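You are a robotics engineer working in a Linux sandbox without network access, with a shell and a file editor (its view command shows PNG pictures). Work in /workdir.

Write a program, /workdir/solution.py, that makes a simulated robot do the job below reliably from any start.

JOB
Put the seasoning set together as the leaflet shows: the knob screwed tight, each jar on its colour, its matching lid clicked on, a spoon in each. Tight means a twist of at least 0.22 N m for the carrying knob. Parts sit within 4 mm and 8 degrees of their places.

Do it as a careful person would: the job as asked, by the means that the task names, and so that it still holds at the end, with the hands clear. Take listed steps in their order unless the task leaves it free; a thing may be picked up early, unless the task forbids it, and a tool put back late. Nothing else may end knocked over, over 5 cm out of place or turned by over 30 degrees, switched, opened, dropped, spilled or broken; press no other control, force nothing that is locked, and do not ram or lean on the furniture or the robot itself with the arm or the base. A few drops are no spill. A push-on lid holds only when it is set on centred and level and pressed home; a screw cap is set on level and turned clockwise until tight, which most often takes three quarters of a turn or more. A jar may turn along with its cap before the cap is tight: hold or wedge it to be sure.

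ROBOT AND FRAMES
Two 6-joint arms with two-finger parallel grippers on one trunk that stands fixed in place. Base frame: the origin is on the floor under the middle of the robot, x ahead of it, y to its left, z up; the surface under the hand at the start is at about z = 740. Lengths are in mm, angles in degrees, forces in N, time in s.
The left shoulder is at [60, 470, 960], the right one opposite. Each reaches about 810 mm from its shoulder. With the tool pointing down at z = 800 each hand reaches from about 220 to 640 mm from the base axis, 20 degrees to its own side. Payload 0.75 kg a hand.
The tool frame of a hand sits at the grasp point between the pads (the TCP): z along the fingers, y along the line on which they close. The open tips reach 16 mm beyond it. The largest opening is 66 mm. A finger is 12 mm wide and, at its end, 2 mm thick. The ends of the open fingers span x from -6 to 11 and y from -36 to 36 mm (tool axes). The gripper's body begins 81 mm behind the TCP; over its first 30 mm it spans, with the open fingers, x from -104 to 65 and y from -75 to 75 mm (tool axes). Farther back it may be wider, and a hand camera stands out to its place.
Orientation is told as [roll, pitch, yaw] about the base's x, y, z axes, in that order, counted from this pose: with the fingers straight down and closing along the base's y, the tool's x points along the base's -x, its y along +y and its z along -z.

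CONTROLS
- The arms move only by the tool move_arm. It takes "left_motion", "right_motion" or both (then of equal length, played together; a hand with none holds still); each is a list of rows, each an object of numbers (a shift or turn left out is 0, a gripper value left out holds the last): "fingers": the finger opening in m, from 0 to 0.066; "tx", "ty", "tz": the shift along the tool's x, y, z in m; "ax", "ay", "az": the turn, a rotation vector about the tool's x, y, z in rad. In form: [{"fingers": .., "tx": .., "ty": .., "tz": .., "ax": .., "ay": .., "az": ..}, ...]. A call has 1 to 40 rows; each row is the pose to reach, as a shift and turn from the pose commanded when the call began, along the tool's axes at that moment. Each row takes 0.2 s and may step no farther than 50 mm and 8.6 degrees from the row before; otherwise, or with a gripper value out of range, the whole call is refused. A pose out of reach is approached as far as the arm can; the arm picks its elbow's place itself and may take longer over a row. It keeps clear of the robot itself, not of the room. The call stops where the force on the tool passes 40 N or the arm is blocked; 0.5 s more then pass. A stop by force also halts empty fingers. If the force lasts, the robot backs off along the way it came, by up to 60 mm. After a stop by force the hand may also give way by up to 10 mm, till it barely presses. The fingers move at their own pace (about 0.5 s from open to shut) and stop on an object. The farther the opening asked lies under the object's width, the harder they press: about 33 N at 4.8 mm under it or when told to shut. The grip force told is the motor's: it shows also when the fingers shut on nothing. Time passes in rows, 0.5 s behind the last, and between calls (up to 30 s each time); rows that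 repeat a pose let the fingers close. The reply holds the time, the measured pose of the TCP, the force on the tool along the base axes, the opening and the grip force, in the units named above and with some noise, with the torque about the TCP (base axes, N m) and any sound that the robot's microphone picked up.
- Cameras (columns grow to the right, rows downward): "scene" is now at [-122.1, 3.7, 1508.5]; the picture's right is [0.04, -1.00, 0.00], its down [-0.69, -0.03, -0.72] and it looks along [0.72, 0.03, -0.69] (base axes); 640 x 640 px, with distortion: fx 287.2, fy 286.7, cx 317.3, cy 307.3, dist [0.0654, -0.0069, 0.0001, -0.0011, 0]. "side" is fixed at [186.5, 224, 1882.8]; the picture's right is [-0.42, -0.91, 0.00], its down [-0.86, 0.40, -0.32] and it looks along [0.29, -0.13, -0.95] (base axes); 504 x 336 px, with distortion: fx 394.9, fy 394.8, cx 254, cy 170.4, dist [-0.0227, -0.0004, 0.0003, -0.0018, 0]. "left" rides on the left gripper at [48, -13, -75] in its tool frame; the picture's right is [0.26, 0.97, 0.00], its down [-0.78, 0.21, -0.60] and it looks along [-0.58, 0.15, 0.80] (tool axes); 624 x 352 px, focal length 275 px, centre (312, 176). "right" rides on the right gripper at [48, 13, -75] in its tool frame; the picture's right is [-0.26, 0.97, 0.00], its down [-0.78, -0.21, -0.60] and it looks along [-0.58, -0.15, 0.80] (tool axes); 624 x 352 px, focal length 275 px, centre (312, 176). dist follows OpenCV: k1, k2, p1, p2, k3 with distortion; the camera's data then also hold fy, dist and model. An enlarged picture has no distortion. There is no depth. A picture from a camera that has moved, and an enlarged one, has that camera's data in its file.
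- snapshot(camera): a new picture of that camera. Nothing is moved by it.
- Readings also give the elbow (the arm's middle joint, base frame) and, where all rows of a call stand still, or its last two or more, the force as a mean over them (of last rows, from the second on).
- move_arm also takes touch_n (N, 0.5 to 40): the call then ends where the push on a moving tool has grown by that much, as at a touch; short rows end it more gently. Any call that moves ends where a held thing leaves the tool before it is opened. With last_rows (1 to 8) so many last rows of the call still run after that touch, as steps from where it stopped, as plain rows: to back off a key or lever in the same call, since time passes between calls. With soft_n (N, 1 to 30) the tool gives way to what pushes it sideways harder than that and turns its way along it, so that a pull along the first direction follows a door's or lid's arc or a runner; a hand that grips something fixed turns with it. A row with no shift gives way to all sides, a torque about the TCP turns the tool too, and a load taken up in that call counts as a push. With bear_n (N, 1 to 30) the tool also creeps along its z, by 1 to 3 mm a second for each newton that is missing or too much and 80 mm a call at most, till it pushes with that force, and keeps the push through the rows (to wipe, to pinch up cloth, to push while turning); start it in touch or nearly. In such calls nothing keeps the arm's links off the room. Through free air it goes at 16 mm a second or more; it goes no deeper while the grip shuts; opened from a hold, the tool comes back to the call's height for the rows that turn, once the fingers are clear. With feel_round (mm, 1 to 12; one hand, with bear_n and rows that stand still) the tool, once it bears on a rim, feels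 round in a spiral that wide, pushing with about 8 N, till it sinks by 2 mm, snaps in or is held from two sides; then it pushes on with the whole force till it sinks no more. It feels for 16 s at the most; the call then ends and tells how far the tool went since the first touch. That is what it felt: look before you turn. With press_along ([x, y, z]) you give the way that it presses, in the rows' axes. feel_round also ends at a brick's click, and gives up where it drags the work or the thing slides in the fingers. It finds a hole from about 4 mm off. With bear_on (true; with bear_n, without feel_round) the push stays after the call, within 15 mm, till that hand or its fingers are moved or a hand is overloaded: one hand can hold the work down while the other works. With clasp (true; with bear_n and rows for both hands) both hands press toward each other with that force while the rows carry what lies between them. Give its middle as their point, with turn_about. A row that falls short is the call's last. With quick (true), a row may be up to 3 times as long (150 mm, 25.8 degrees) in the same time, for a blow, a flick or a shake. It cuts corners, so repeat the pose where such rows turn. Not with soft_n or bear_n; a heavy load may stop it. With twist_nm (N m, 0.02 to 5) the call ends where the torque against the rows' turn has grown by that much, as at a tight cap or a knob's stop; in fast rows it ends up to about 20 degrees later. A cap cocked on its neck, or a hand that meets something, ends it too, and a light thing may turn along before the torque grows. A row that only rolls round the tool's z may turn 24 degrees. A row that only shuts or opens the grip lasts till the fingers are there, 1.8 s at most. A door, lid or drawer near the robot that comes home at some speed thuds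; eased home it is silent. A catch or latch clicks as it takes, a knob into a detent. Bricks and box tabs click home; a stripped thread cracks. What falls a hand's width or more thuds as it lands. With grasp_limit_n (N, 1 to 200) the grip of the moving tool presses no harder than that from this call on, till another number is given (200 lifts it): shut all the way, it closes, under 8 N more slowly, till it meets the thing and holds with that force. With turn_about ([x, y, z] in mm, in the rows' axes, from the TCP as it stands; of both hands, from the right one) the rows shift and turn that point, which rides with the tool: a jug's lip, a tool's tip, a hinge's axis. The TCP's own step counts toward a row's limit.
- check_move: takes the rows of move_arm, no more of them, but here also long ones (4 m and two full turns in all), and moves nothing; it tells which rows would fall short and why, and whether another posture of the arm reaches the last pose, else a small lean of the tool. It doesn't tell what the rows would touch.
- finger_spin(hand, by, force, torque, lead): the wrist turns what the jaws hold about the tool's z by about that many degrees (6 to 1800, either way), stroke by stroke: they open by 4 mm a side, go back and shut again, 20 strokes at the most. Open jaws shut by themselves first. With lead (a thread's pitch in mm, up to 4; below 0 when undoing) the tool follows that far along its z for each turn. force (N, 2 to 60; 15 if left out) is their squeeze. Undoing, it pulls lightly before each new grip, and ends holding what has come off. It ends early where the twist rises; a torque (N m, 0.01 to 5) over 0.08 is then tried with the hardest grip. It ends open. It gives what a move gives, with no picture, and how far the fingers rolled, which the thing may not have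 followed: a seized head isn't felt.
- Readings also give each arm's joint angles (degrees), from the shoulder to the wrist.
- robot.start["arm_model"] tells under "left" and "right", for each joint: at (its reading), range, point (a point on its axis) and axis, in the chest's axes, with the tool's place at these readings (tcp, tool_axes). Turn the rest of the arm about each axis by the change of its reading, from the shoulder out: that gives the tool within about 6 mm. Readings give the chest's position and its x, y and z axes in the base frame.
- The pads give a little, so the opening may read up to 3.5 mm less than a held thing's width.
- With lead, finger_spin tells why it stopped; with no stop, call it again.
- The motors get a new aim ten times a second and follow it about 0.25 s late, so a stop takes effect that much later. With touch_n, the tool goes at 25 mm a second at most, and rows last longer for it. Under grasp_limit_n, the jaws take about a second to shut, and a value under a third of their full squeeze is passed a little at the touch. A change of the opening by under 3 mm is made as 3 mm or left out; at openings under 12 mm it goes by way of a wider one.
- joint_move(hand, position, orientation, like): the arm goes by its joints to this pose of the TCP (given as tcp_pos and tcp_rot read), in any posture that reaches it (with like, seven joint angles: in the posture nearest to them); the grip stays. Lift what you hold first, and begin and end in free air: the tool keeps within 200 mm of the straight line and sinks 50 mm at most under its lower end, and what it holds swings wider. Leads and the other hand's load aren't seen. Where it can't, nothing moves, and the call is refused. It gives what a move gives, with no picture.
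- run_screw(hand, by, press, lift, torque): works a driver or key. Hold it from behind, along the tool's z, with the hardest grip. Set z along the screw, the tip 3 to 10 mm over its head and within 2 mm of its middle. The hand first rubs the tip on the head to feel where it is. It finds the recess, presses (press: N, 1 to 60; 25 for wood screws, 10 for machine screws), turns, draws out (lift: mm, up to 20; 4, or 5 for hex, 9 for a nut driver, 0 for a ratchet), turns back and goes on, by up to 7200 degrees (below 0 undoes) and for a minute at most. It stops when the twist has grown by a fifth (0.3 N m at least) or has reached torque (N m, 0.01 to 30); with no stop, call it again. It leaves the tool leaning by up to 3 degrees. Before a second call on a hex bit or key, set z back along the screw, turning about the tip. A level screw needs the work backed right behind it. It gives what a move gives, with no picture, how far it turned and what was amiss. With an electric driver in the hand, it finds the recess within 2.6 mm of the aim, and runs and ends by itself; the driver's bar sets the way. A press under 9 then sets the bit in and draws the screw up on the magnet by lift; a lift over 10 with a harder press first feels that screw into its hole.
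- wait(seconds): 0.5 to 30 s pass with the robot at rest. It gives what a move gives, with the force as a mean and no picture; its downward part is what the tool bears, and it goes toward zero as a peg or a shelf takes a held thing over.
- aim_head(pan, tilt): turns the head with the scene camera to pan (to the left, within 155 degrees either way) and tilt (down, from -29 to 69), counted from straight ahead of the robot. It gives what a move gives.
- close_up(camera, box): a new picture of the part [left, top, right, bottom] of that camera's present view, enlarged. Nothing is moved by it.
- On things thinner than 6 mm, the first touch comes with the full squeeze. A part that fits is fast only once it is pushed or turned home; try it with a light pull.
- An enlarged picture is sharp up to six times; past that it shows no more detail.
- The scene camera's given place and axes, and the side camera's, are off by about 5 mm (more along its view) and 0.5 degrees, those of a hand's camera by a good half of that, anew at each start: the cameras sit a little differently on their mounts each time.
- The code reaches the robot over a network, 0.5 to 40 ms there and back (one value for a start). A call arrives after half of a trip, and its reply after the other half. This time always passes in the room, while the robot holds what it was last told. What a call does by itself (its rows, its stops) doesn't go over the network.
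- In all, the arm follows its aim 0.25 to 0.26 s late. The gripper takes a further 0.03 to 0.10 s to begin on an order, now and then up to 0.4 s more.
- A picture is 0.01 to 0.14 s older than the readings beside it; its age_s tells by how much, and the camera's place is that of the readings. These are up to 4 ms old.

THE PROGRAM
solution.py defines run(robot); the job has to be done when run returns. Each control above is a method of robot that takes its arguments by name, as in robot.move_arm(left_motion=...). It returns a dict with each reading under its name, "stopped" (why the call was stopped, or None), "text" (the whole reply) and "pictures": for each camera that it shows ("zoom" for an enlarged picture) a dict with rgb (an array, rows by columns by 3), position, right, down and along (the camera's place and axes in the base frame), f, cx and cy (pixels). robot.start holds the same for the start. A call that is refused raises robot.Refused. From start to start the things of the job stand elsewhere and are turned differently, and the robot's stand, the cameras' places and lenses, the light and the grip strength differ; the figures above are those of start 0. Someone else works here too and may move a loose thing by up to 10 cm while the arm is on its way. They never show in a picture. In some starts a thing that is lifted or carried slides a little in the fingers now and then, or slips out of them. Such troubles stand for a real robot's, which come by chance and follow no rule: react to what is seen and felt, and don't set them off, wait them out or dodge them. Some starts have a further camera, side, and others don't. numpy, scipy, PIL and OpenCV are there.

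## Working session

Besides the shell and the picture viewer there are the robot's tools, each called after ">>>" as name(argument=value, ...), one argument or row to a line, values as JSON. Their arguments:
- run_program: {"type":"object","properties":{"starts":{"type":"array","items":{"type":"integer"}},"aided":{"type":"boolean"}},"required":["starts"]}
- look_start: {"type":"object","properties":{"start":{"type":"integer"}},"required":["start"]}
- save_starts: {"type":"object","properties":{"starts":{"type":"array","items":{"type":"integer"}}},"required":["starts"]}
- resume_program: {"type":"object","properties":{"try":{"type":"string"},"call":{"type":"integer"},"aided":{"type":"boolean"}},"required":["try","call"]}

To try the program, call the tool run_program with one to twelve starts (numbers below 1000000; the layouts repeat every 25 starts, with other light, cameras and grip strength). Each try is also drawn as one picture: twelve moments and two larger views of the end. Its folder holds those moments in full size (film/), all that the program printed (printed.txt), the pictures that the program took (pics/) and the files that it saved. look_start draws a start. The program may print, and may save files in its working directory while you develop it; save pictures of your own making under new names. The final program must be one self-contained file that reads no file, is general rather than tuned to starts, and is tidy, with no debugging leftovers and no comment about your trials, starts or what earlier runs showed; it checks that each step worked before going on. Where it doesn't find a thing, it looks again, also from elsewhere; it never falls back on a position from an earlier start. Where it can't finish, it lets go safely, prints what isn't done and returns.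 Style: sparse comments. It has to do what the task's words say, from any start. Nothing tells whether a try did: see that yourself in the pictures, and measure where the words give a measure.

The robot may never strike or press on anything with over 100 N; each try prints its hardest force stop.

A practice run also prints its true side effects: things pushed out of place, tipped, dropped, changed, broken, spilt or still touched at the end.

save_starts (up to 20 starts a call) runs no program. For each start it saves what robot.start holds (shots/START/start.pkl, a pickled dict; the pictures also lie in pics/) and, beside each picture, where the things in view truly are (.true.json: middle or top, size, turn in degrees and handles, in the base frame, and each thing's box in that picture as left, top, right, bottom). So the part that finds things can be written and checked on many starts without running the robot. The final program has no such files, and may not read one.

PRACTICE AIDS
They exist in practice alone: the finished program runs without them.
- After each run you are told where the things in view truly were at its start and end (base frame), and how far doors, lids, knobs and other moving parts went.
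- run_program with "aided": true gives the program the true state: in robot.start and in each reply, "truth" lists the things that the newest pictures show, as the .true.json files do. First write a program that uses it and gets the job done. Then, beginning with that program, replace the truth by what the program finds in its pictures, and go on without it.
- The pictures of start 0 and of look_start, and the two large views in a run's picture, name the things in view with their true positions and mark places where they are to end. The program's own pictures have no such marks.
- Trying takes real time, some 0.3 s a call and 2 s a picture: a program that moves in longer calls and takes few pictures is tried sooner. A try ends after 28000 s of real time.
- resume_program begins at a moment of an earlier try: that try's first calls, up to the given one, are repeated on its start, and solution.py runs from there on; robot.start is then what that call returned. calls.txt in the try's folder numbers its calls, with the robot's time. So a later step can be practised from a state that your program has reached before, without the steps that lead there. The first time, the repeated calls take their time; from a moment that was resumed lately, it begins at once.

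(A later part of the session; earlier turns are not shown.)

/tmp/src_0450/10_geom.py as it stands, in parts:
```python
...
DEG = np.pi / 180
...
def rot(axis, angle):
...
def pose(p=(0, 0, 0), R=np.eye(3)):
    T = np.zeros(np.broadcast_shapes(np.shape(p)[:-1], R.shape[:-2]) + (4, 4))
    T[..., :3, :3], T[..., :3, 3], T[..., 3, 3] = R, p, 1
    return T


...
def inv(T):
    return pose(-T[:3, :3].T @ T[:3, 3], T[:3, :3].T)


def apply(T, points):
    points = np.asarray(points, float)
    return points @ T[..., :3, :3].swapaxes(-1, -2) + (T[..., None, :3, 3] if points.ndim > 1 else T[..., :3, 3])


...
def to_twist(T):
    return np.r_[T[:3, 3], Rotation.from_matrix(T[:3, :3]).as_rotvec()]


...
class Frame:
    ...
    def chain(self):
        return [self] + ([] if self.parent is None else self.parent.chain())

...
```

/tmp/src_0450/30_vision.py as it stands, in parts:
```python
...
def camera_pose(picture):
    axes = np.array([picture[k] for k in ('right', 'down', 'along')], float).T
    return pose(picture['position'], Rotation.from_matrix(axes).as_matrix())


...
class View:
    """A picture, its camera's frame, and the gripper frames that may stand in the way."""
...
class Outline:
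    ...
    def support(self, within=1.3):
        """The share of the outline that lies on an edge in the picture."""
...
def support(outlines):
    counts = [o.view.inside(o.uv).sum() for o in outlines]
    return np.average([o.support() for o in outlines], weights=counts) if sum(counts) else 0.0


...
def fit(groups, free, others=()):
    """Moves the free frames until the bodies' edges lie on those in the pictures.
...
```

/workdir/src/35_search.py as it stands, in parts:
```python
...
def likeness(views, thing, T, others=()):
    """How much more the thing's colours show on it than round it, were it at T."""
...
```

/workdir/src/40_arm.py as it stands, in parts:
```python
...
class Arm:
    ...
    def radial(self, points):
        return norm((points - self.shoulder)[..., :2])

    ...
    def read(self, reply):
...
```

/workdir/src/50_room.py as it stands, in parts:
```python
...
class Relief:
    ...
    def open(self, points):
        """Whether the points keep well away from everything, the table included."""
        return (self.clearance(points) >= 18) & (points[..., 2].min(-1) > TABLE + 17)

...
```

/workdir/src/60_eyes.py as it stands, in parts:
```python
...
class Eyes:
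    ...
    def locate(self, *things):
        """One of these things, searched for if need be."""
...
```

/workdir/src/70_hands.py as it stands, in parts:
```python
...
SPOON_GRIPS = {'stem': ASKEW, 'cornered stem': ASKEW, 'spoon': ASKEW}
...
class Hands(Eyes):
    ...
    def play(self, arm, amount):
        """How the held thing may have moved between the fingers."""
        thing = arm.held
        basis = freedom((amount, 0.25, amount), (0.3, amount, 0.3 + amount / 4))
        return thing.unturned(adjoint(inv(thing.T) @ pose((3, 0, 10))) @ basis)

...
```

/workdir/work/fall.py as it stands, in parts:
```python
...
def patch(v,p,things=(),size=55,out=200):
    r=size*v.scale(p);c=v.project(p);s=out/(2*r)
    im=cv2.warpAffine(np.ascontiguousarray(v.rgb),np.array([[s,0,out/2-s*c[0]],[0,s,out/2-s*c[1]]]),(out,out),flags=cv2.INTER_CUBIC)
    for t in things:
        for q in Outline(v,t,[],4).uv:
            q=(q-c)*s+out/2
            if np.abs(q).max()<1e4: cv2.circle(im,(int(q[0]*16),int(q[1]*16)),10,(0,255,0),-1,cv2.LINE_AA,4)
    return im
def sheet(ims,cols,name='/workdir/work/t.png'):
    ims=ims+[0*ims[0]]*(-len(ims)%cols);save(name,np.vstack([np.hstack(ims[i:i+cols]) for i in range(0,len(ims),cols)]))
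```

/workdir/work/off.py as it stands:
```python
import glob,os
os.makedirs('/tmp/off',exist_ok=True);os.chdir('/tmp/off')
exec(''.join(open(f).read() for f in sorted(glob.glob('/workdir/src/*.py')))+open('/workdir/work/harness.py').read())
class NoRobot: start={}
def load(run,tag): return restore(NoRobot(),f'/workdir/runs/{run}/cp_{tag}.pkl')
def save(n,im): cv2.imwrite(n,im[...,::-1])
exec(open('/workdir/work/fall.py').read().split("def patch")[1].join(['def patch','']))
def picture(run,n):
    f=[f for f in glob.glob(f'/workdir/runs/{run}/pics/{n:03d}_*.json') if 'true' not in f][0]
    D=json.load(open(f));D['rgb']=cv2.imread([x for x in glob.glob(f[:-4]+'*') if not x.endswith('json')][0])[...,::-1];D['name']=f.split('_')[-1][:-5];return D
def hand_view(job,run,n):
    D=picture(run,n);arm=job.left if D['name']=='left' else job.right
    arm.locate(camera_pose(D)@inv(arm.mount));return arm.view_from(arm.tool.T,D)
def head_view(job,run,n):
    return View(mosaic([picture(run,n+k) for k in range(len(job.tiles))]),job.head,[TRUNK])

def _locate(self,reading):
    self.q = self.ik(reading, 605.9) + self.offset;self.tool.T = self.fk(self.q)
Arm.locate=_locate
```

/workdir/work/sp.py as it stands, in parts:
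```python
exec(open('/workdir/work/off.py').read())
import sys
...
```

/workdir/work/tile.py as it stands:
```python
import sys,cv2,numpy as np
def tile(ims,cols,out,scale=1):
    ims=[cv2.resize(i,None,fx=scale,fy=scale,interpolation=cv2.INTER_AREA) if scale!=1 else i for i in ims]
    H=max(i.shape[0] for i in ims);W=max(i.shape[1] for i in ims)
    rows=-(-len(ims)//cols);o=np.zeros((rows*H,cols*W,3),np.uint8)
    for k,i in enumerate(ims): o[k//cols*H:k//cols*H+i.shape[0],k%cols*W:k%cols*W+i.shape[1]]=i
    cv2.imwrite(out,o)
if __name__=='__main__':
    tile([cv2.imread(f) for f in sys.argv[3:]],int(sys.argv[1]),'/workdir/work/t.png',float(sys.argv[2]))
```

```bash
cd /workdir && sed -n 192,320p runs/036_start32/log.txt | cut -c1-230
```

```text
[396] stage 10 [-1.3  1.7  0.8]
[398] measure red jar 0.57 0.81 0.59 0.72 0.79 [-0.8  0.3  1.1 -0.3 -0.  -0. ]
[398] measure red jar 0.77 0.87 0.37 0.61 0.83 0.58 [-0.8  0.3  1.1 -0.3 -0.  -0. ]
[399] stage 5 [-1.   1.6  0.4]
[400] in [ 1.3 -1.1  0.4]
[402] down [ 1.7 -0.9  2.2]
[406] inspect red jar 0.65 0.87 0.85 0.67 0.8 0.85 [-0.5  1.7 -1.  -0.2  0.4  0. ]
== red_jar call 406 t=601.7 real=678 incalls=576
[406] fetch yellow jar ('right', 1.4, array([ 0.16,  0.07, -0.98]))
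[409] sight yellow jar 0.72 [-0.5  1.  -0.3]
[411] sight yellow jar 0.74 [ 0.6 -0.4  0.2]
[414] gripped yellow jar 50.5 [ 0.6 -0.6 -0.1]
** FAILED Mishap('the yellow jar is not in the hand')
** recover
== rec2 call 415 t=620.5 real=693 incalls=589
[425] found yellow jar 0.77 [ 337. -347.  775.]
[429] examine yellow jar 0.67 0.55 [ 337. -346.  775.] [0. 0. 1.]
[429] examine yellow jar 0.37 0.55 [ 337. -346.  775.] [0. 0. 1.]
[429] fetch yellow jar ('right', 1.6, array([ 0.17,  0.02, -0.98]))
[431] sight yellow jar 0.75 [ 0.7 -0.9 -0.7]
[433] sight yellow jar 0.76 [-0.  -0.2 -0.6]
[436] gripped yellow jar 51.0 [-1.   1.3 -0. ]
[438] hold yellow jar 0.78 [ 0.   0.4  1.   0.5  0.  -0. ]
[440] hold yellow jar 0.7 [ 0.1  0.  -0.   0.   0.  -0. ]
[443] measure yellow jar 0.54 0.69 0.29 0.72 0.67 0.72 [-2.6 -0.6 -0.9  0.2 -0.2  0.3]
[443] measure yellow jar 0.81 0.68 0.47 0.6 0.58 0.33 0.46 [-2.6 -0.6 -0.9  0.2 -0.2  0.3]
[444] stage 16 [0.8 0.9 2.4]
[445] stage 10 [-0.4 -0.7 -0.3]
[447] measure yellow jar 0.59 0.74 0.46 0.63 0.66 0.73 [-0.3  0.7  0.9  0.6 -0.2 -0.2]
[447] measure yellow jar 0.81 0.68 0.44 0.5 0.54 0.42 0.52 [-0.3  0.7  0.9  0.6 -0.2 -0.2]
[448] stage 5 [-0.7  0.8 -0.3]
[449] in [ 0.9 -0.1  1.8]
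[451] down [ 0.9 -0.4  1.7]
[455] inspect yellow jar 0.67 0.78 0.53 0.67 0.77 0.8 0.8 [ 0.1 -1.1 -1.1 -0.1  0.5  0. ]
== yellow_jar call 455 t=673.6 real=754 incalls=643
[455] fetch green jar None
[455] relocate green jar right jar foot 20.0
[458] sight green jar 0.67 [-1.9  1.8  1.9]
[460] sight green jar 0.62 [-0.7  0.2  0.7]
[463] gripped green jar 44.1 [1.3 0.6 0.3]
** FAILED Mishap('the fingers missed the green jar')
** recover
== rec3 call 465 t=691.6 real=766 incalls=653
[478] examine green jar 0.65 0.61 [ 555. -345.  775.] [0. 0. 1.]
[478] examine green jar 0.33 0.61 [ 555. -345.  775.] [0. 0. 1.]
[478] fetch green jar ('right', 1.0, array([ 0.17,  0.02, -0.98]))
[480] sight green jar 0.7 [-0.8 -0.3 -1. ]
[482] sight green jar 0.78 [ 0.6  0.2 -0.6]
[485] gripped green jar 50.8 [-1.  -0.2 -0.7]
[487] hold green jar 0.76 [-0.  -0.1  0.9  0.   0.2  0. ]
[489] hold green jar 0.75 [-0.  -0.   0.1 -0.  -0.   0. ]
[492] measure green jar 0.5 0.7 0.19 0.7 0.52 0.6 0.76 [-1.9  2.  -1.4  0.5 -0.3 -0.1]
[492] measure green jar 0.68 0.73 0.49 0.7 0.83 0.0 0.56 0.59 [-1.9  2.  -1.4  0.5 -0.3 -0.1]
[493] stage 16 [-0.6  0.2  0.5]
[494] stage 10 [ 0.6 -0.2  1.7]
[496] measure green jar 0.45 0.66 0.21 0.66 0.47 0.76 0.78 [ 1.  -0.6  0.5  0.6 -0.5  0.1]
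[496] measure green jar 0.67 0.74 0.48 0.71 0.83 0.0 0.56 0.56 [ 1.  -0.6  0.5  0.6 -0.5  0.1]
[497] stage 5 [0.2 1.3 0.2]
[498] in [2.7 1.9 2.7]
[500] down [1.7 3.  4.3]
[504] inspect green jar 0.53 0.77 0.33 0.78 0.76 0.63 0.67 0.78 [-0.9 -1.8 -1.2 -0.8  0.7  0. ]
== green_jar call 504 t=742.1 real=817 incalls=698
[504] fetch blue jar None
[504] relocate blue jar right jar 4.6
[507] sight blue jar 0.74 [-0.8 -0.9 -2.1]
[509] sight blue jar 0.71 [1.1 0.4 1.7]
[512] gripped blue jar 51.0 [ 1.5  0.2 -0.1]
[514] hold blue jar 0.62 [-0.5 -0.5  0.7 -0.1  0.2 -0. ]
[516] hold blue jar 0.69 [ 0.  -0.1  0.   0.  -0.1  0. ]
[520] fetch blue jar ('right', 1.4, array([ 0.07, -0.16, -0.98]))
[522] sight blue jar 0.78 [ 0.5 -1.5 -0.9]
[524] sight blue jar 0.76 [-0.4  0.1 -0.7]
[527] gripped blue jar 51.0 [-0.7  1.  -0.3]
[529] hold blue jar 0.73 [-0.1  0.2  1.   0.3 -0.   0. ]
[531] hold blue jar 0.74 [ 0.1  0.2  0.1  0.1 -0.1  0. ]
[534] measure blue jar 0.36 0.53 0.28 0.63 0.73 0.66 0.76 [-0.   0.7  0.9 -0.2 -0.1 -0.6]
[534] measure blue jar 0.29 0.61 0.43 0.58 0.49 0.61 0.64 0.53 [-0.   0.7  0.9 -0.2 -0.1 -0.6]
[535] stage 16 [-0.2  2.3  2.7]
[536] stage 10 [ 0.9 -0.9 -0.2]
[538] measure blue jar 0.34 0.57 0.29 0.57 0.54 0.71 0.74 [ 0.5  1.1  0.4 -0.1  0.   0.1]
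[538] measure blue jar 0.27 0.61 0.45 0.57 0.52 0.64 0.0 0.67 0.47 [ 0.5  1.1  0.4 -0.1  0.   0.1]
[539] stage 5 [ 0.6 -0.5 -1.4]
[540] in [0.2 0.5 1.5]
[542] down [-0.1  0.7  2.3]
[546] inspect blue jar 0.32 0.71 0.42 0.6 0.82 0.65 0.92 0.7 0.82 [ 0.  -0.8 -0.9  0.9  0.3  0. ]
== blue_jar call 546 t=808.6 real=872 incalls=749
[546] fetch red lid ('right', 7.2, array([ 0.07, -0.16, -0.98]))
[549] sight red lid 0.68 [-0.4  0.6  0.2]
[551] sight red lid 0.8 [ 0.4  0.2 -0.2]
[554] gripped red lid 51.3 [ 1.5 -1.   0.1]
[556] hold red lid 0.92 [-0.3  0.5  0.8  0.1 -0.1 -0. ]
[559] hold red lid 0.86 [-0.1 -0.2  0.4 -0.9 -0.2 -0. ]
[562] measure red lid 0.53 0.74 0.77 0.47 0.53 0.83 0.47 0.62 0.89 [-0.5  2.2 -1.2  0.7  0.4 -0.4]
[562] measure red lid 0.37 0.66 0.7 0.57 0.66 0.59 0.63 0.81 [-0.5  2.2 -1.2  0.7  0.4 -0.4]
[563] stage 16 [1.  0.5 3.4]
[564] stage 10 [-1.1 -0.1 -0.4]
[566] measure red lid 0.46 0.71 0.59 0.37 0.54 0.65 0.62 0.85 [-0.3 -1.1  0.7  1.  -0.3 -0.4]
[566] measure red lid 0.3 0.67 0.72 0.53 1.0 0.74 0.71 0.89 [-0.3 -1.1  0.7  1.  -0.3 -0.4]
[567] stage 5 [ 0.1 -1.2 -2.5]
[568] in [0.6 0.9 1.8]
[569] press 6 [0.8 0.8 1.6] [5.3, 4.9, 15.1] False
[570] press 11 [1.1 0.8 1.8] [7.8, 7.8, 22.8] False
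[571] press 16 [0.9 0.4 1.7] [9.3, 10.1, 25.0] False
[572] press 21 [0.7 0.6 1.9] [6.3, 6.5, 32.4] False
[573] STOP stopped in row 3 (right hand): the force on the tool passed its limit at 40 N (the readings are from after the stop); the commanded pose is now the measured one
[573] press 26 [0. 0. 0.] [3.3, 5.6, 2.9] False
** FAILED Mishap('the red lid does not snap on')
** recover
== rec4 call 574 t=856.4 real=918 incalls=792
[580] hold red lid 0.93 [ 0.1 -0.1  0.1 -0.1 -0.3  0. ]
[593] fetch red lid ('right', 5.7, array([-0.,  0., -1.]))
[595] sight red lid 0.85 [ 0.7 -0.7  0.1]
[597] sight red lid 0.9 [-0.5 -0.1 -0.8]
[600] gripped red lid 51.3 [-1.  -0.8 -0.8]
[602] hold red lid 0.94 [-0.5  0.4  1.4 -0.1 -0.1  0. ]
[604] hold red lid 0.93 [-0.  -0.   0.2 -0.  -0.   0. ]
[607] measure red lid 0.54 0.78 0.83 0.6 0.7 0.84 0.63 0.59 0.92 [ 0.3  1.8 -1.   0.3  0.8  0. ]
[607] measure red lid 0.38 0.61 0.72 0.55 0.71 0.7 0.67 0.72 0.83 [ 0.3  1.8 -1.   0.3  0.8  0. ]
[608] stage 16 [ 0.5 -0.6  3.5]
[609] stage 10 [0.7 0.6 2. ]
[611] measure red lid 0.54 0.74 0.78 0.6 0.7 0.62 0.69 0.56 0.89 [ 0.4 -1.1  0.7  0.1  0.3  0. ]
[611] measure red lid 0.36 0.59 0.69 0.58 0.67 0.61 0.69 0.75 0.8 [ 0.4 -1.1  0.7  0.1  0.3  0. ]
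[612] stage 5 [-0.1  0.5 -1.6]
[613] in [0.2 0.5 1.6]
[614] SOUND snap
[614] press 6 [ 0.6 -0.1  0.1] [3.2, 2.3, 13.0] True
[618] inspect red lid 0.52 0.72 0.79 0.64 0.76 0.82 0.61 0.88 0.64 0.88 [ 0.6 -0.8  2.3 -0.4 -0.2 -0. ]
== red_lid call 618 t=916.4 real=981 incalls=851
[618] fetch yellow lid ('right', 5.2, array([-0.16, -0.07, -0.98]))
```

```bash
cd /workdir && grep -n "spoon" runs/036_start29/log.txt | sed -n 1,200p | cut -c1-200 | tail -60; ls runs/036_start29/ | grep cp_; grep -h "press .*True" runs/03*/log.txt runs/02*/log.txt | awk '{print $3}' | sort | uniq -c
```

```text
16:[14] found spoon 0.72 [366. 113. 754.]
17:[14] found spoon 0.71 [425.  41. 754.]
18:[14] found spoon 0.7 [416. 124. 754.]
19:[14] found spoon 0.66 [391. 359. 755.]
334:[603] fetch spoon None
336:[606] sight spoon 0.61 [-1.4 -4.8 -0.4]
337:[610] gripped spoon 2.7 [-0.  -0.   0.6]
338:[612] hold spoon 0.31 [ 1.5  0.3  0.1  0.1  1.6 -0. ]
339:[612] handover spoon 6.1 [[-0.0, -0.57, -0.82], [420.0, 60.0, 1060.0]] [ 0.5   0.71 -0.49] [-0.  0. -1.]
340:[614] hold spoon 0.34 [-1.   0.1  0.5 -0.1  1.4  0. ]
341:[617] take spoon 0.54 0.0 0.5 [ 0.4 -0.5 10.5  0.  -0.2 -0.2]
342:[619] take spoon 0.53 0.0 0.44 [ 0.8 -0.8 11.3  0.2 -0.4 -0.3]
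343:[622] gripped spoon 16.8 [-0.2 -0.2  0.8]
344:[627] hold spoon 0.5 [ 0.9 -0.4  1.6 -0.2  0.1  0. ]
345:[629] hold spoon 0.48 [ 1.5 -0.1  1.7 -0.  -0.8  0. ]
346:[632] measure spoon 0.56 0.86 0.79 0.76 0.6 0.0 0.81 0.86 0.5 0.93 0.88 0.89 0.49 [ 0.8 -0.2  1.5  0.2  0.3 -0.6]
347:[632] measure spoon 0.31 0.77 0.87 0.64 0.71 0.8 0.73 0.83 0.77 0.84 0.66 0.84 0.19 [ 0.8 -0.2  1.5  0.2  0.3 -0.6]
348:** FAILED Mishap('the spoon or the stand does not look as it should')
351:** FAILED Mishap('there is no room to put the spoon down')
354:** FAILED Mishap('there is no room to put the spoon down')
357:** FAILED Mishap('there is no room to put the spoon down')
360:** FAILED Mishap('there is no room to put the spoon down')
363:** FAILED Mishap('there is no room to put the spoon down')
366:** FAILED Mishap('there is no room to put the spoon down')
cp_blue_jar.pkl
cp_blue_lid.pkl
cp_finding_the_parts.pkl
cp_finding_the_stand.pkl
cp_green_jar.pkl
cp_green_lid.pkl
cp_guard.pkl
cp_knob.pkl
cp_long_spacer.pkl
cp_moving_the_stand.pkl
cp_rec1.pkl
cp_rec10.pkl
cp_rec11.pkl
cp_rec12.pkl
cp_rec2.pkl
cp_rec3.pkl
cp_rec4.pkl
cp_rec5.pkl
cp_rec6.pkl
cp_rec7.pkl
cp_rec8.pkl
cp_rec9.pkl
cp_red_jar.pkl
cp_red_lid.pkl
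cp_short_spacer.pkl
cp_yellow_jar.pkl
cp_yellow_lid.pkl
      9 11
     43 6
```

```bash
cd /workdir && grep -h "^\[[0-9]*\] hold " runs/03*/log.txt | python3 -c "
import sys,re,collections,numpy as np
d=collections.defaultdict(list)
for l in sys.stdin:
    m=re.match(r'\[\d+\] hold (.*?) ([\d.]+) \[',l)
    if m: d[m[1].split()[-1]].append(float(m[2]))
for k,v in d.items(): print(k,len(v),np.percentile(v,[0,2,5,10,25,50]).round(2))
"; grep -h "^\[[0-9]*\] take " runs/03*/log.txt | cut -c1-120 | tail -70
```

```text
jar 162 [0.48 0.61 0.63 0.64 0.68 0.73]
knob 102 [0.49 0.7  0.74 0.76 0.8  0.82]
spacer 151 [0.55 0.66 0.72 0.76 0.81 0.87]
lid 138 [0.2  0.63 0.68 0.79 0.85 0.89]
stand 41 [0.15 0.25 0.56 0.89 0.91 0.92]
guard 39 [0.74 0.76 0.77 0.8  0.83 0.86]
spoon 173 [0.31 0.4  0.49 0.53 0.6  0.67]
[612] take spoon 0.62 0.77 0.0 [-1.5  3.9 -1.4 -0.2 -0.2  0.1]
[614] take spoon 0.72 0.69 0.14 [-3.1  4.4 -1.1 -0.4 -0.7  0.2]
[656] take spoon 0.43 0.86 0.62 [-2.1  3.3  0.1 -0.1  0.   0.1]
[658] take spoon 0.47 0.79 0.64 [-2.4  3.4  0.2 -0.4 -0.2  0.2]
[710] take spoon 0.82 0.8 0.3 [-4.   2.3 -1.1 -0.3 -0.6 -0.2]
[712] take spoon 0.81 0.74 0.5 [-4.3  2.6 -0.9 -0.5 -1.1 -0. ]
[751] take spoon 0.7 0.14 0.0 [ 1.6  2.9 -4.9  0.2  0.1 -0.1]
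[753] take spoon 0.79 0.62 0.0 [ 2.6  1.9 -4.6 -0.6 -0.3 -0.9]
[674] take spoon 0.52 0.56 0.85 [ 3.8  1.7 -0.1  0.2  0.3 -0.1]
[676] take spoon 0.59 0.56 0.63 [ 4.3  2.1  0.3  0.5  0.4 -0.4]
[716] take spoon 0.73 0.83 0.0 [ 2.8 -3.1  2.4 -0.3  0.6 -0.3]
[718] take spoon 0.64 0.22 0.0 [ 2.7 -2.9  2.  -0.4  0.5  0.2]
[797] take spoon 0.64 0.0 0.0 [ 0.5 -0.5 -2.7 -0.6 -0.2 -0. ]
[799] take spoon 0.67 0.0 0.14 [ 1.1 -0.8 -2.8 -1.  -0.5 -0.1]
[838] take spoon 0.64 0.77 [ 3.4 -3.8 -2.6 -0.4 -0.1 -0.5]
[840] take spoon 0.57 0.83 [ 4.1 -3.8 -3.3 -0.5  0.  -0.6]
[229] take short spacer 0.77 0.8 0.0 [ 1.2  2.1 -0.3 -0.6 -0.1 -0.5]
[231] take short spacer 0.73 0.89 0.0 [ 0.3  2.  -0.5 -0.8 -0.2 -0.6]
[506] take red jar 0.73 0.2 0.81 [ 3.3 -0.6  0.9 -0.2 -0.1  0.4]
[508] take red jar 0.72 0.27 0.81 [ 2.5 -0.6  0.9 -0.9  0.1  0.3]
[749] take spoon 0.51 0.75 [-1.4 -0.6  1.  -0.  -0.1 -0.1]
[751] take spoon 0.54 0.78 [-0.5 -0.5  1.3 -0.2 -0.3 -0.2]
[791] take spoon 0.51 0.71 [-1.3 -0.5 -2.2 -0.6 -0.4 -0.5]
[793] take spoon 0.62 0.78 [-1.6 -0.4 -2.3 -0.7 -0.9 -0.8]
[832] take spoon 0.69 0.75 0.17 [-1.   0.6 -0.4 -0.1 -0.3  0.3]
[834] take spoon 0.63 0.82 0.44 [-1.7  0.8 -1.  -0.2 -0.6  0.2]
[873] take spoon 0.5 0.6 0.83 [ 1.9 -0.2 -0.9  0.   0.2  0.2]
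[875] take spoon 0.6 0.55 0.75 [ 1.6 -0.2 -0.9  0.   0.4  0.3]
[640] take spoon 0.63 0.74 0.25 [-1.5  4.2 -0.4  0.   0.3  0.2]
[642] take spoon 0.55 0.91 0.4 [-3.3  4.  -1.1 -0.1  0.2 -0.1]
[683] take spoon 0.52 0.88 0.0 [-3.7  3.  -1.7 -0.3 -0.4 -0.2]
[685] take spoon 0.55 0.95 0.0 [-3.4  3.6 -1.1 -0.5 -0.7 -0. ]
[725] take spoon 0.73 0.4 0.54 [ 0.2 -3.  -0.5 -0.3 -0.2  0. ]
[727] take spoon 0.73 0.54 1.0 [ 0.3 -3.  -0.5 -0.7 -0.2 -0. ]
[767] take spoon 0.55 0.83 0.0 [-2.4  1.3  0.5 -0.2 -0.2 -0.1]
[769] take spoon 0.57 0.95 0.0 [-2.3  1.3  0.1 -0.3 -0.3 -0.3]
[617] take spoon 0.54 0.0 0.5 [ 0.4 -0.5 10.5  0.  -0.2 -0.2]
[619] take spoon 0.53 0.0 0.44 [ 0.8 -0.8 11.3  0.2 -0.4 -0.3]
[684] take spoon 0.59 0.83 0.9 [ 1.3 -1.7 -1.9  0.3  0.6 -0.2]
[686] take spoon 0.58 0.83 0.77 [ 0.9 -1.8 -1.5  0.3  0.7 -0.1]
[727] take spoon 0.51 0.4 0.14 [ 2.8 -1.6 -2.8 -0.2  0.1 -0.3]
[729] take spoon 0.56 0.59 0.22 [ 1.2 -1.2  0.1 -0.1  0.2  0. ]
[768] take spoon 0.59 0.87 [ 1.3 -1.7  0.7  0.2 -0.   0.4]
[770] take spoon 0.64 0.79 [ 0.2 -1.6  0.5 -0.1 -0.2  0.5]
[809] take spoon 0.61 0.62 0.92 [ 0.3  0.6 -1.8  0.4  0.1 -0.1]
[811] take spoon 0.65 0.8 0.88 [ 0.6  0.6 -0.9  0.7  0.2  0.1]
[711] take spoon 0.78 [ 0.6 -0.7  2.3  0.   0.1  0.1]
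[713] take spoon 0.73 [ 0.6 -0.4  2.4  0.   0.1  0.1]
[753] take spoon 0.89 0.86 0.0 [ 1.5 -1.  -4.  -0.4  0.4  0.1]
[755] take spoon 0.82 0.83 0.0 [ 1.5 -1.  -3.4 -0.6  0.5 -0.1]
[795] take spoon 0.79 1.0 0.02 [ 1.8 -1.1 -2.5 -0.4  0.2 -0. ]
[797] take spoon 0.82 0.0 0.0 [ 2.1 -0.8 -3.1 -0.6  0.3 -0.4]
[836] take spoon 0.7 0.08 0.17 [-1.2  0.  -4.8  0.4  0.   0.1]
[838] take spoon 0.64 0.17 0.0 [ 0.1 -0.  -5.8  0.3 -0.1 -0.1]
[611] take spoon 0.79 0.6 0.57 [-0.4 -1.3  1.   0.  -0.2  0.3]
[613] take spoon 0.8 0.67 0.0 [-0.7 -0.9 -0.3  0.2 -0.7  0.8]
[654] take spoon 0.72 1.0 0.89 [ 0.3  0.8 -0.3  0.1  0.1  0.1]
[656] take spoon 0.74 0.86 1.0 [ 0.4  1.3  0.1  0.1 -0.1  0.1]
[695] take spoon 0.67 0.93 [-0.1 -1.  -1.5 -0.5 -0.7 -0.7]
[697] take spoon 0.7 0.95 [ 0.7 -1.  -1.3 -0.5 -1.2 -0.8]
[736] take spoon 0.52 0.0 0.71 [ 0.1  1.2 -0.9  0.   0.1 -0.1]
[738] take spoon 0.53 0.86 0.91 [ 1.9  1.6 -0.6  0.2  0.5 -0. ]
[586] take spoon 0.69 0.67 0.4 [ 1.   1.8 -3.6 -0.2 -0.2  0.4]
[588] take spoon 0.68 0.67 0.35 [ 1.8  2.1 -4.  -0.5 -0.3  0.6]
[628] take spoon 0.67 0.62 0.89 [ 0.1  2.  -4.2  0.5  0.2  0. ]
[630] take spoon 0.69 0.22 0.83 [ 0.4  2.3 -3.4  1.1  0.1  0. ]
[670] take spoon 0.73 0.6 0.0 [-0.4 -4.   0.5 -0.1 -0.3  0.8]
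[672] take spoon 0.59 0.86 0.29 [-1.7 -4.9  0.5 -0.2 -0.8  1.1]
[712] take spoon 0.78 1.0 1.0 [-1.1  3.9  0.4 -0.  -0.1  0. ]
[714] take spoon 0.76 0.58 0.62 [-0.2  4.2  0.3  0.  -0.2  0.2]
```

```bash
cd /workdir && sed -n 330,348p runs/036_start29/log.txt | cut -c1-200; ls runs/036_start29/pics | grep -v json | sed -n '1,2000p' | tail -60 | tr '\n' ' '; grep -n "^6[0-3][0-9]" runs/036_start29/calls.txt | cut -c1-110 | head -50; cat work/fall.py | sed -n '/def patch/,$p'
```

```text
[599] SOUND snap
[599] press 6 [ 0.9 -0.1 -0.1] [4.6, 5.9, 16.4] True
[603] inspect blue lid 0.53 0.88 0.93 0.0 0.72 0.92 0.0 0.68 0.83 0.42 0.72 [ 0.2  0.2  2.   1.2  0.4 -0. ]
== blue_lid call 603 t=938.4 real=1012 incalls=869
[603] fetch spoon None
[603] for handover left stem 1.6 [-0.04 -0.19 -0.98]
[606] sight spoon 0.61 [-1.4 -4.8 -0.4]
[610] gripped spoon 2.7 [-0.  -0.   0.6]
[612] hold spoon 0.31 [ 1.5  0.3  0.1  0.1  1.6 -0. ]
[612] handover spoon 6.1 [[-0.0, -0.57, -0.82], [420.0, 60.0, 1060.0]] [ 0.5   0.71 -0.49] [-0.  0. -1.]
[614] hold spoon 0.34 [-1.   0.1  0.5 -0.1  1.4  0. ]
[617] take spoon 0.54 0.0 0.5 [ 0.4 -0.5 10.5  0.  -0.2 -0.2]
[619] take spoon 0.53 0.0 0.44 [ 0.8 -0.8 11.3  0.2 -0.4 -0.3]
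[622] gripped spoon 16.8 [-0.2 -0.2  0.8]
[627] hold spoon 0.5 [ 0.9 -0.4  1.6 -0.2  0.1  0. ]
[629] hold spoon 0.48 [ 1.5 -0.1  1.7 -0.  -0.8  0. ]
[632] measure spoon 0.56 0.86 0.79 0.76 0.6 0.0 0.81 0.86 0.5 0.93 0.88 0.89 0.49 [ 0.8 -0.2  1.5  0.2  0.3 -0.6]
[632] measure spoon 0.31 0.77 0.87 0.64 0.71 0.8 0.73 0.83 0.77 0.84 0.66 0.84 0.19 [ 0.8 -0.2  1.5  0.2  0.3 -0.6]
** FAILED Mishap('the spoon or the stand does not look as it should')
534_right.png 535_zoom.png 542_right.png 546_right.png 548_right.png 553_right.png 555_right.png 557_right.png 558_zoom.png 561_right.png 562_zoom.png 569_right.png 573_zoom.png 574_zoom.png 575_zoom.png 576_zoom.png 577_zoom.png 578_zoom.png 579_zoom.png 580_zoom.png 582_right.png 584_right.png 586_right.png 588_zoom.png 589_zoom.png 590_zoom.png 591_zoom.png 592_zoom.png 593_zoom.png 594_zoom.png 595_zoom.png 597_right.png 599_right.png 601_right.png 603_right.png 608_right.png 611_right.png 613_right.png 614_zoom.png 617_right.png 618_zoom.png 625_right.png 628_right.png 630_right.png 635_right.png 637_right.png 640_right.png 641_zoom.png 644_right.png 645_zoom.png 652_right.png 655_left.png 661_left.png 663_left.png 666_right.png 668_right.png 677_right.png 679_right.png 681_right.png 682_zoom.png 600:600 935.8 s move_arm
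601:601 936.9 s move_arm
602:602 938.4 s move_arm
603:603 938.5 s snapshot
604:604 944.1 s move_arm
605:605 948.2 s move_arm
606:606 948.2 s snapshot
607:607 949.9 s move_arm
608:608 951.2 s move_arm
609:609 952.2 s move_arm
610:610 952.9 s move_arm
611:611 954.0 s move_arm
612:612 954.1 s snapshot
613:613 960.4 s move_arm
614:614 960.4 s snapshot
615:615 964.9 s move_arm
616:616 965.8 s move_arm
617:617 965.8 s snapshot
618:618 967.2 s move_arm
619:619 967.2 s snapshot
620:620 968.6 s move_arm
621:621 969.6 s move_arm
622:622 970.3 s move_arm
623:623 971.0 s move_arm
624:624 972.3 s move_arm
625:625 973.8 s move_arm
626:626 977.4 s move_arm
627:627 977.5 s snapshot
628:628 980.7 s move_arm
629:629 980.7 s snapshot
630:630 985.4 s move_arm
631:631 985.5 s snapshot
632:632 985.5 s close_up
633:633 990.9 s move_arm
def patch(v,p,things=(),size=55,out=200):
    r=size*v.scale(p);c=v.project(p);s=out/(2*r)
    im=cv2.warpAffine(np.ascontiguousarray(v.rgb),np.array([[s,0,out/2-s*c[0]],[0,s,out/2-s*c[1]]]),(out,out),flags=cv2.INTER_CUBIC)
    for t in things:
        for q in Outline(v,t,[],4).uv:
            q=(q-c)*s+out/2
            if np.abs(q).max()<1e4: cv2.circle(im,(int(q[0]*16),int(q[1]*16)),10,(0,255,0),-1,cv2.LINE_AA,4)
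    return im
def sheet(ims,cols,name='/workdir/work/t.png'):
    ims=ims+[0*ims[0]]*(-len(ims)%cols);save(name,np.vstack([np.hstack(ims[i:i+cols]) for i in range(0,len(ims),cols)]))
```

```bash
cd /workdir && python3 work/tile.py 2 1 runs/036_start29/n0606*.jpg runs/036_start29/n0612*.jpg runs/036_start29/n0614*.jpg runs/036_start29/n0617*.jpg runs/036_start29/n0619*.jpg runs/036_start29/n0627*.jpg
```

```text
(no output)
```

View /workdir/work/t.png

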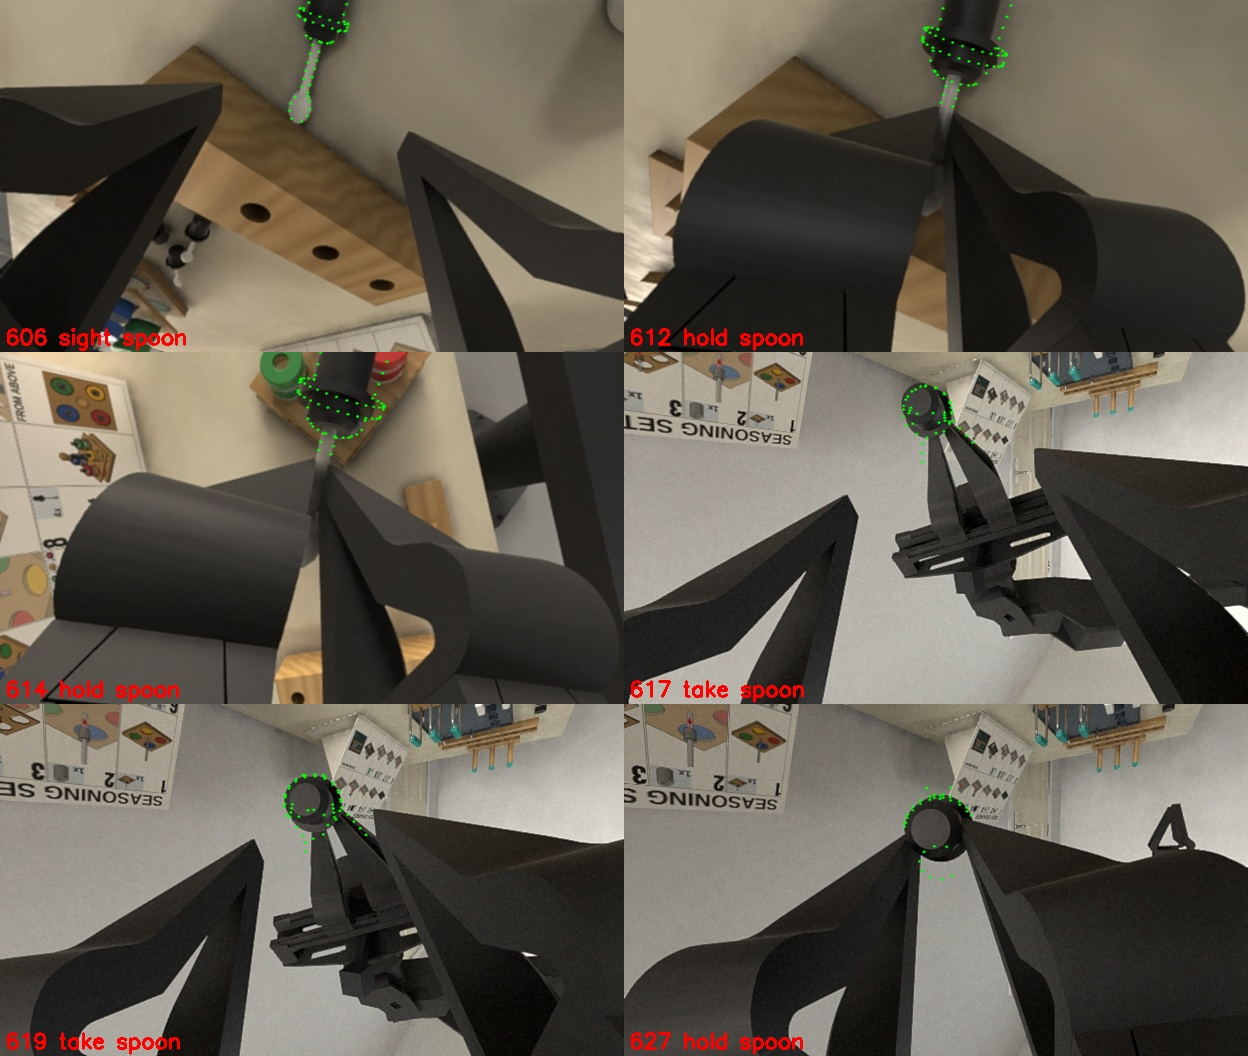

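```bash
cd /workdir && cat > /tmp/t1.py <<'EOF'
exec(open('/workdir/work/off.py').read())
run='036_start29'
job=load(run,'blue_lid')
L,R=job.arms
loose=[s for s in job.spoons if job.stand not in s.chain()]
sp=min(loose,key=lambda s:L.radial(s.pos))
plan=job.plan(sp,None,[L],SPOON_GRIPS)
print(plan.grip,plan.cost)
def tryit(arm,thing,n,width):
    D=picture(run,n);arm.locate(camera_pose(D)@inv(arm.mount))
    for s,f in arm.fingers.items(): f.T=pose((0,s*width/2,0))
    view=View(D,arm.camera,list(arm.fingers.values()))
    last=thing.T;ims=[]
    for turn in (0,12,-12,24,-24,36,-36,48,-48):
        thing.T=pose((3,0,10),rot(1,turn))@pose((-3,0,-10))@last
        t0=time.time()
        for amount in (4,1.5):
            o,_=fit([(view,[thing],2*amount+1)],{thing:job.play(arm,amount)},[])
        d=to_twist(pose((-3,0,-10))@thing.T@inv(last)@pose((3,0,10)))/[1,1,1,DEG,DEG,DEG]
        print(n,turn,round(support(o),2),round(float(likeness([view],thing,thing.world)),2),d.round(1),round(time.time()-t0,2))
        ims.append(patch(view,apply(thing.world,(0,0,55)),[thing],35,140))
    thing.T=last
    return ims
sp.T,sp.parent,L.held,L.hold=inv(plan.grasp),L.tool,sp,'stem'
ims=tryit(L,sp,661,2.7)+tryit(L,sp,663,2.7)
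job=load(run,'rec3');L,R=job.arms
print(R.held and R.held.name)
ims+=tryit(R,R.held,677,16.8)+tryit(R,R.held,679,16.8)
sheet(ims,9)
EOF
python3 /tmp/t1.py
```

```text
stem 1.5752766288749898
661 0 0.33 0.29 [-0.   0.1  3.4 -0.  -2.1  0.5] 0.16
661 12 0.41 0.26 [-0.4 -0.   2.4  0.1  7.3  1.4] 0.04
661 -12 0.47 0.36 [ -0.7   0.6   4.8  -0.  -20.7   0.2] 0.04
661 24 0.42 0.24 [-0.3 -0.2  2.9  0.4 10.2  2. ] 0.04
661 -24 0.81 0.41 [  0.8   0.5   2.   -0.2 -29.5   0.8] 0.04
661 36 0.14 0.14 [ 4.  -0.1  0.6  0.2 42.   0.5] 0.04
661 -36 0.82 0.41 [  0.8   0.5   2.   -0.3 -29.6   0.8] 0.04
661 48 0.13 -0.02 [-2.6 -0.1 -3.3 -0.1 52.1 -0.3] 0.04
661 -48 0.57 0.34 [  1.8  -0.2  -3.7  -0.7 -36.4   1.4] 0.04
663 0 0.36 0.31 [ 0.6 -0.3  0.6 -0.  -1.2  0.7] 0.13
663 12 0.45 0.3 [ 5.4 -0.7 -0.3  0.  21.3  0.3] 0.04
663 -12 0.73 0.4 [  0.4   0.5   3.4  -0.1 -26.8   0.7] 0.04
663 24 0.46 0.33 [ 5.9 -0.3  2.7  0.  26.5  0.1] 0.04
663 -24 0.73 0.4 [  0.7   0.5   2.2  -0.2 -30.    0.9] 0.04
663 36 0.34 0.21 [ 1.7 -0.2  4.3 -0.3 36.7 -0.9] 0.04
663 -36 0.73 0.4 [  0.7   0.5   2.1  -0.3 -30.2   0.9] 0.04
663 48 0.4 0.18 [-0.6  0.1 13.  -0.2 44.4 -0.4] 0.04
663 -48 0.35 0.14 [ -1.   -0.4   2.7   0.4 -48.7  -0.9] 0.04
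NoneTraceback (most recent call last):
  File "/tmp/t1.py", line 28, in <module>
    ims+=tryit(R,R.held,677,16.8)+tryit(R,R.held,679,16.8)
         ~~~~~^^^^^^^^^^^^^^^^^^^
  File "/tmp/t1.py", line 13, in tryit
    last=thing.T;ims=[]
         ^^^^^^^
AttributeError: 'NoneType' object has no attribute 'T'
```

View /workdir/work/t.png

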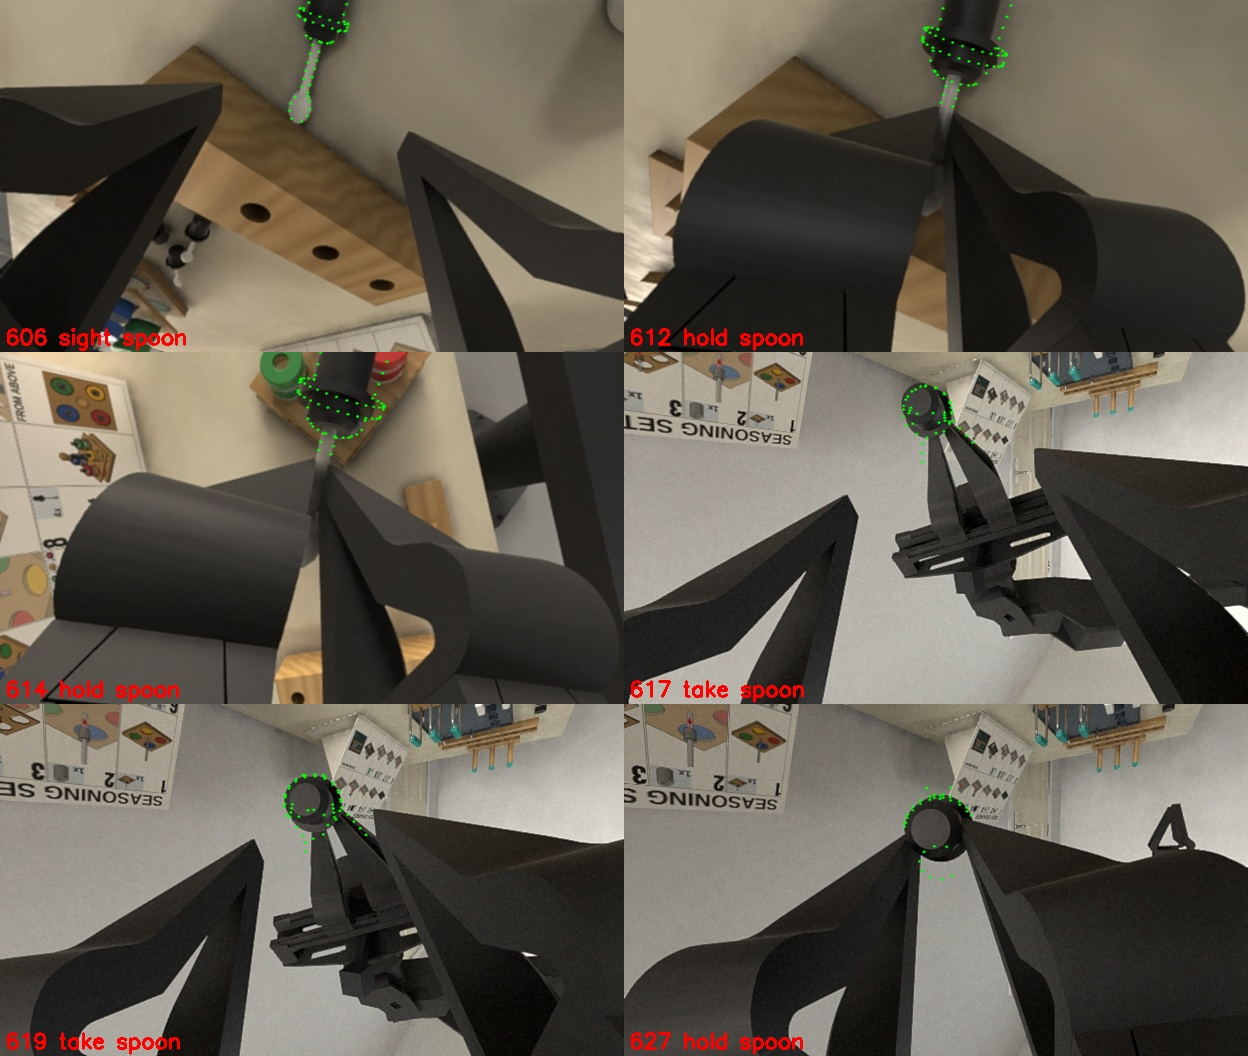

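```bash
cd /workdir && grep "== rec" runs/036_start29/log.txt | head -8; sed -i "s/'rec3'/'rec5'/" /tmp/t1.py && python3 /tmp/t1.py | tail -19
```

```text
== rec1 call 124 t=208.5 real=258 incalls=163
== rec2 call 523 t=817.5 real=897 incalls=768
== rec3 call 539 t=843.7 real=920 incalls=786
== rec4 call 632 t=985.4 real=1050 incalls=903
== rec5 call 633 t=990.9 real=1054 incalls=907
== rec6 call 633 t=990.9 real=1054 incalls=907
== rec7 call 633 t=990.9 real=1054 incalls=907
== rec8 call 633 t=990.9 real=1054 incalls=907
spoon
677 0 0.54 0.2 [ 0.2  0.2 -1.  -0.1 -0.5  0. ] 0.11
677 12 0.39 0.29 [-1.3  0.2  0.4  0.1  8.7  0. ] 0.03
677 -12 0.74 0.17 [  2.6   0.1   1.5  -0.1 -20.6   0. ] 0.03
677 24 0.36 0.32 [-3.1 -0.1  4.6  0.  18.4  0. ] 0.03
677 -24 0.8 0.22 [  2.8  -0.4   5.2  -0.7 -27.   -0.1] 0.03
677 36 0.31 0.25 [-3.9 -0.   3.8 -0.4 28.3  0.2] 0.03
677 -36 0.81 0.21 [  2.8  -0.4   5.3  -0.9 -27.1  -0.3] 0.03
677 48 0.26 0.07 [-4.6 -0.1  9.7  0.2 42.4 -0.1] 0.04
677 -48 0.78 0.11 [  3.9  -0.1   6.2  -0.8 -35.5  -0.4] 0.03
679 0 0.52 0.3 [ 0.1  0.1 -0.6 -0.   0.6 -0. ] 0.12
679 12 0.46 0.52 [-1.4  0.2 -0.1 -0.5 12.6  0.1] 0.03
679 -12 0.59 0.38 [  3.2   0.2  -0.2  -0.  -20.3   0. ] 0.03
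679 24 0.35 0.31 [-2.9  0.1  2.9  1.5 25.9 -0.3] 0.03
679 -24 0.72 0.39 [  2.9  -0.3   4.9  -0.6 -27.2  -0.1] 0.03
679 36 0.38 0.3 [-4.4  0.   4.1  1.1 31.1 -0.3] 0.04
679 -36 0.73 0.36 [  3.9   0.    6.    0.  -35.4   0. ] 0.03
679 48 0.3 0.29 [-5.8  0.   5.7  0.6 40.  -0.2] 0.04
679 -48 0.48 0.25 [  1.1  -0.1  -1.8   0.1 -50.3   0.1] 0.03
```

```bash
cd /workdir && grep -n "green jar" runs/036_start32/log.txt | head -12 | cut -c1-160; grep -h "examine" runs/03[3-6]*/log.txt | awk 'NR%2==0' | cut -c1-120 | head -70
```

```text
12:[14] found green jar 0.65 [ 546. -333.  775.]
36:[60] examine green jar 0.61 0.57 [ 556. -343.  789.] [-0.01 -0.   -1.  ]
37:[60] examine green jar 0.39 0.57 [ 556. -343.  789.] [-0.01 -0.   -1.  ]
227:[455] fetch green jar None
228:[455] relocate green jar right jar foot 20.0
229:[458] sight green jar 0.67 [-1.9  1.8  1.9]
230:[460] sight green jar 0.62 [-0.7  0.2  0.7]
231:[463] gripped green jar 44.1 [1.3 0.6 0.3]
232:** FAILED Mishap('the fingers missed the green jar')
235:[478] examine green jar 0.65 0.61 [ 555. -345.  775.] [0. 0. 1.]
236:[478] examine green jar 0.33 0.61 [ 555. -345.  775.] [0. 0. 1.]
237:[478] fetch green jar ('right', 1.0, array([ 0.17,  0.02, -0.98]))
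[61] examine spoon 0.58 0.61 [565. 545. 751.] [-0.25 -0.95 -0.18]
[65] examine spoon 0.08 0.67 [637. 354. 752.] [-0.38 -0.9  -0.24]
[177] examine short spacer 0.17 0.38 [260. -50. 784.] [-0.14 -0.63 -0.76]
[190] examine short spacer 0.12 0.14 [ 178. -225.  756.] [ 0.83 -0.56 -0.03]
[203] examine short spacer 0.27 0.42 [ 352. -244.  749.] [ 0.31 -0.15  0.94]
[216] examine short spacer 0.4 0.2 [ 190. -444.  765.] [ 0.6 -0.  -0.8]
[229] examine short spacer 0.09 0.27 [ 251. -335.  756.] [ 0.23  0.85 -0.48]
[242] examine short spacer 0.04 0.14 [ 185. -407.  758.] [-0.06  0.02  1.  ]
[255] examine short spacer 0.16 0.31 [753. 155. 753.] [-0.02 -1.    0.04]
[60] examine red jar 0.21 0.77 [ 593. -198.  775.] [0. 0. 1.]
[64] examine yellow jar 0.25 0.42 [ 338. -168.  786.] [ 0.01 -0.01 -1.  ]
[68] examine blue jar 0.09 0.63 [353. -58. 775.] [0. 0. 1.]
[422] examine yellow jar 0.31 0.56 [ 241. -202.  775.] [0. 0. 1.]
[61] examine spoon 0.23 0.65 [380. 440. 783.] [-0.13  0.02  0.99]
[467] examine blue jar 0.25 0.45 [ 300. -379.  775.] [0. 0. 1.]
[698] examine spoon 0.08 0.74 [364. 509. 751.] [ 0.05 -0.98 -0.17]
[283] examine knob 0.28 0.89 [413. 221. 756.] [0. 0. 1.]
[758] examine spoon 0.17 0.53 [533. 390. 752.] [-0.93  0.18 -0.31]
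[114] examine spoon 0.35 0.74 [596. 311. 755.] [-0.19  0.96 -0.19]
[118] examine short spacer 0.03 0.31 [239.  11. 760.] [-0.44  0.9  -0.01]
[131] examine short spacer 0.26 0.04 [548. 560. 751.] [0. 0. 1.]
[215] examine short spacer 0.57 0.58 [361. 167. 748.] [1.   0.03 0.02]
[492] examine red jar 0.55 0.62 [ 381. -314.  765.] [ 0.84 -0.55 -0.01]
[129] examine short spacer 0.24 0.73 [315. 498. 751.] [0. 0. 1.]
[60] examine red jar 0.17 0.71 [ 659. -266.  775.] [0. 0. 1.]
[64] examine yellow jar 0.22 0.63 [ 614. -440.  775.] [0. 0. 1.]
[68] examine green jar 0.37 0.65 [ 388. -496.  775.] [0. 0. 1.]
[72] examine blue jar 0.25 0.65 [ 547. -262.  775.] [0. 0. 1.]
[138] examine short spacer 0.27 0.78 [453. 202. 751.] [0. 0. 1.]
[537] examine green lid 0.53 0.88 [ 635. -138.  747.] [0. 0. 1.]
[552] examine green lid 0.29 0.85 [ 636. -138.  747.] [0. 0. 1.]
[85] examine green jar 0.29 0.57 [ 206. -209.  775.] [0. 0. 1.]
[90] examine spoon 0.18 0.71 [615. 374. 755.] [ 0.52 -0.83 -0.18]
[172] examine short spacer 0.68 0.65 [266.  59. 751.] [0. 0. 1.]
[60] examine green jar 0.39 0.57 [ 556. -343.  789.] [-0.01 -0.   -1.  ]
[64] examine blue jar 0.52 0.67 [ 687. -148.  775.] [0. 0. 1.]
[97] examine red lid 0.92 0.92 [ 351. -158.  747.] [0. 0. 1.]
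[429] examine yellow jar 0.37 0.55 [ 337. -346.  775.] [0. 0. 1.]
[478] examine green jar 0.33 0.61 [ 555. -345.  775.] [0. 0. 1.]
[86] examine yellow jar 0.22 0.6 [ 601. -397.  775.] [0. 0. 1.]
[61] examine spoon 0.13 0.67 [640.  54. 756.] [ 0.06  0.98 -0.2 ]
```

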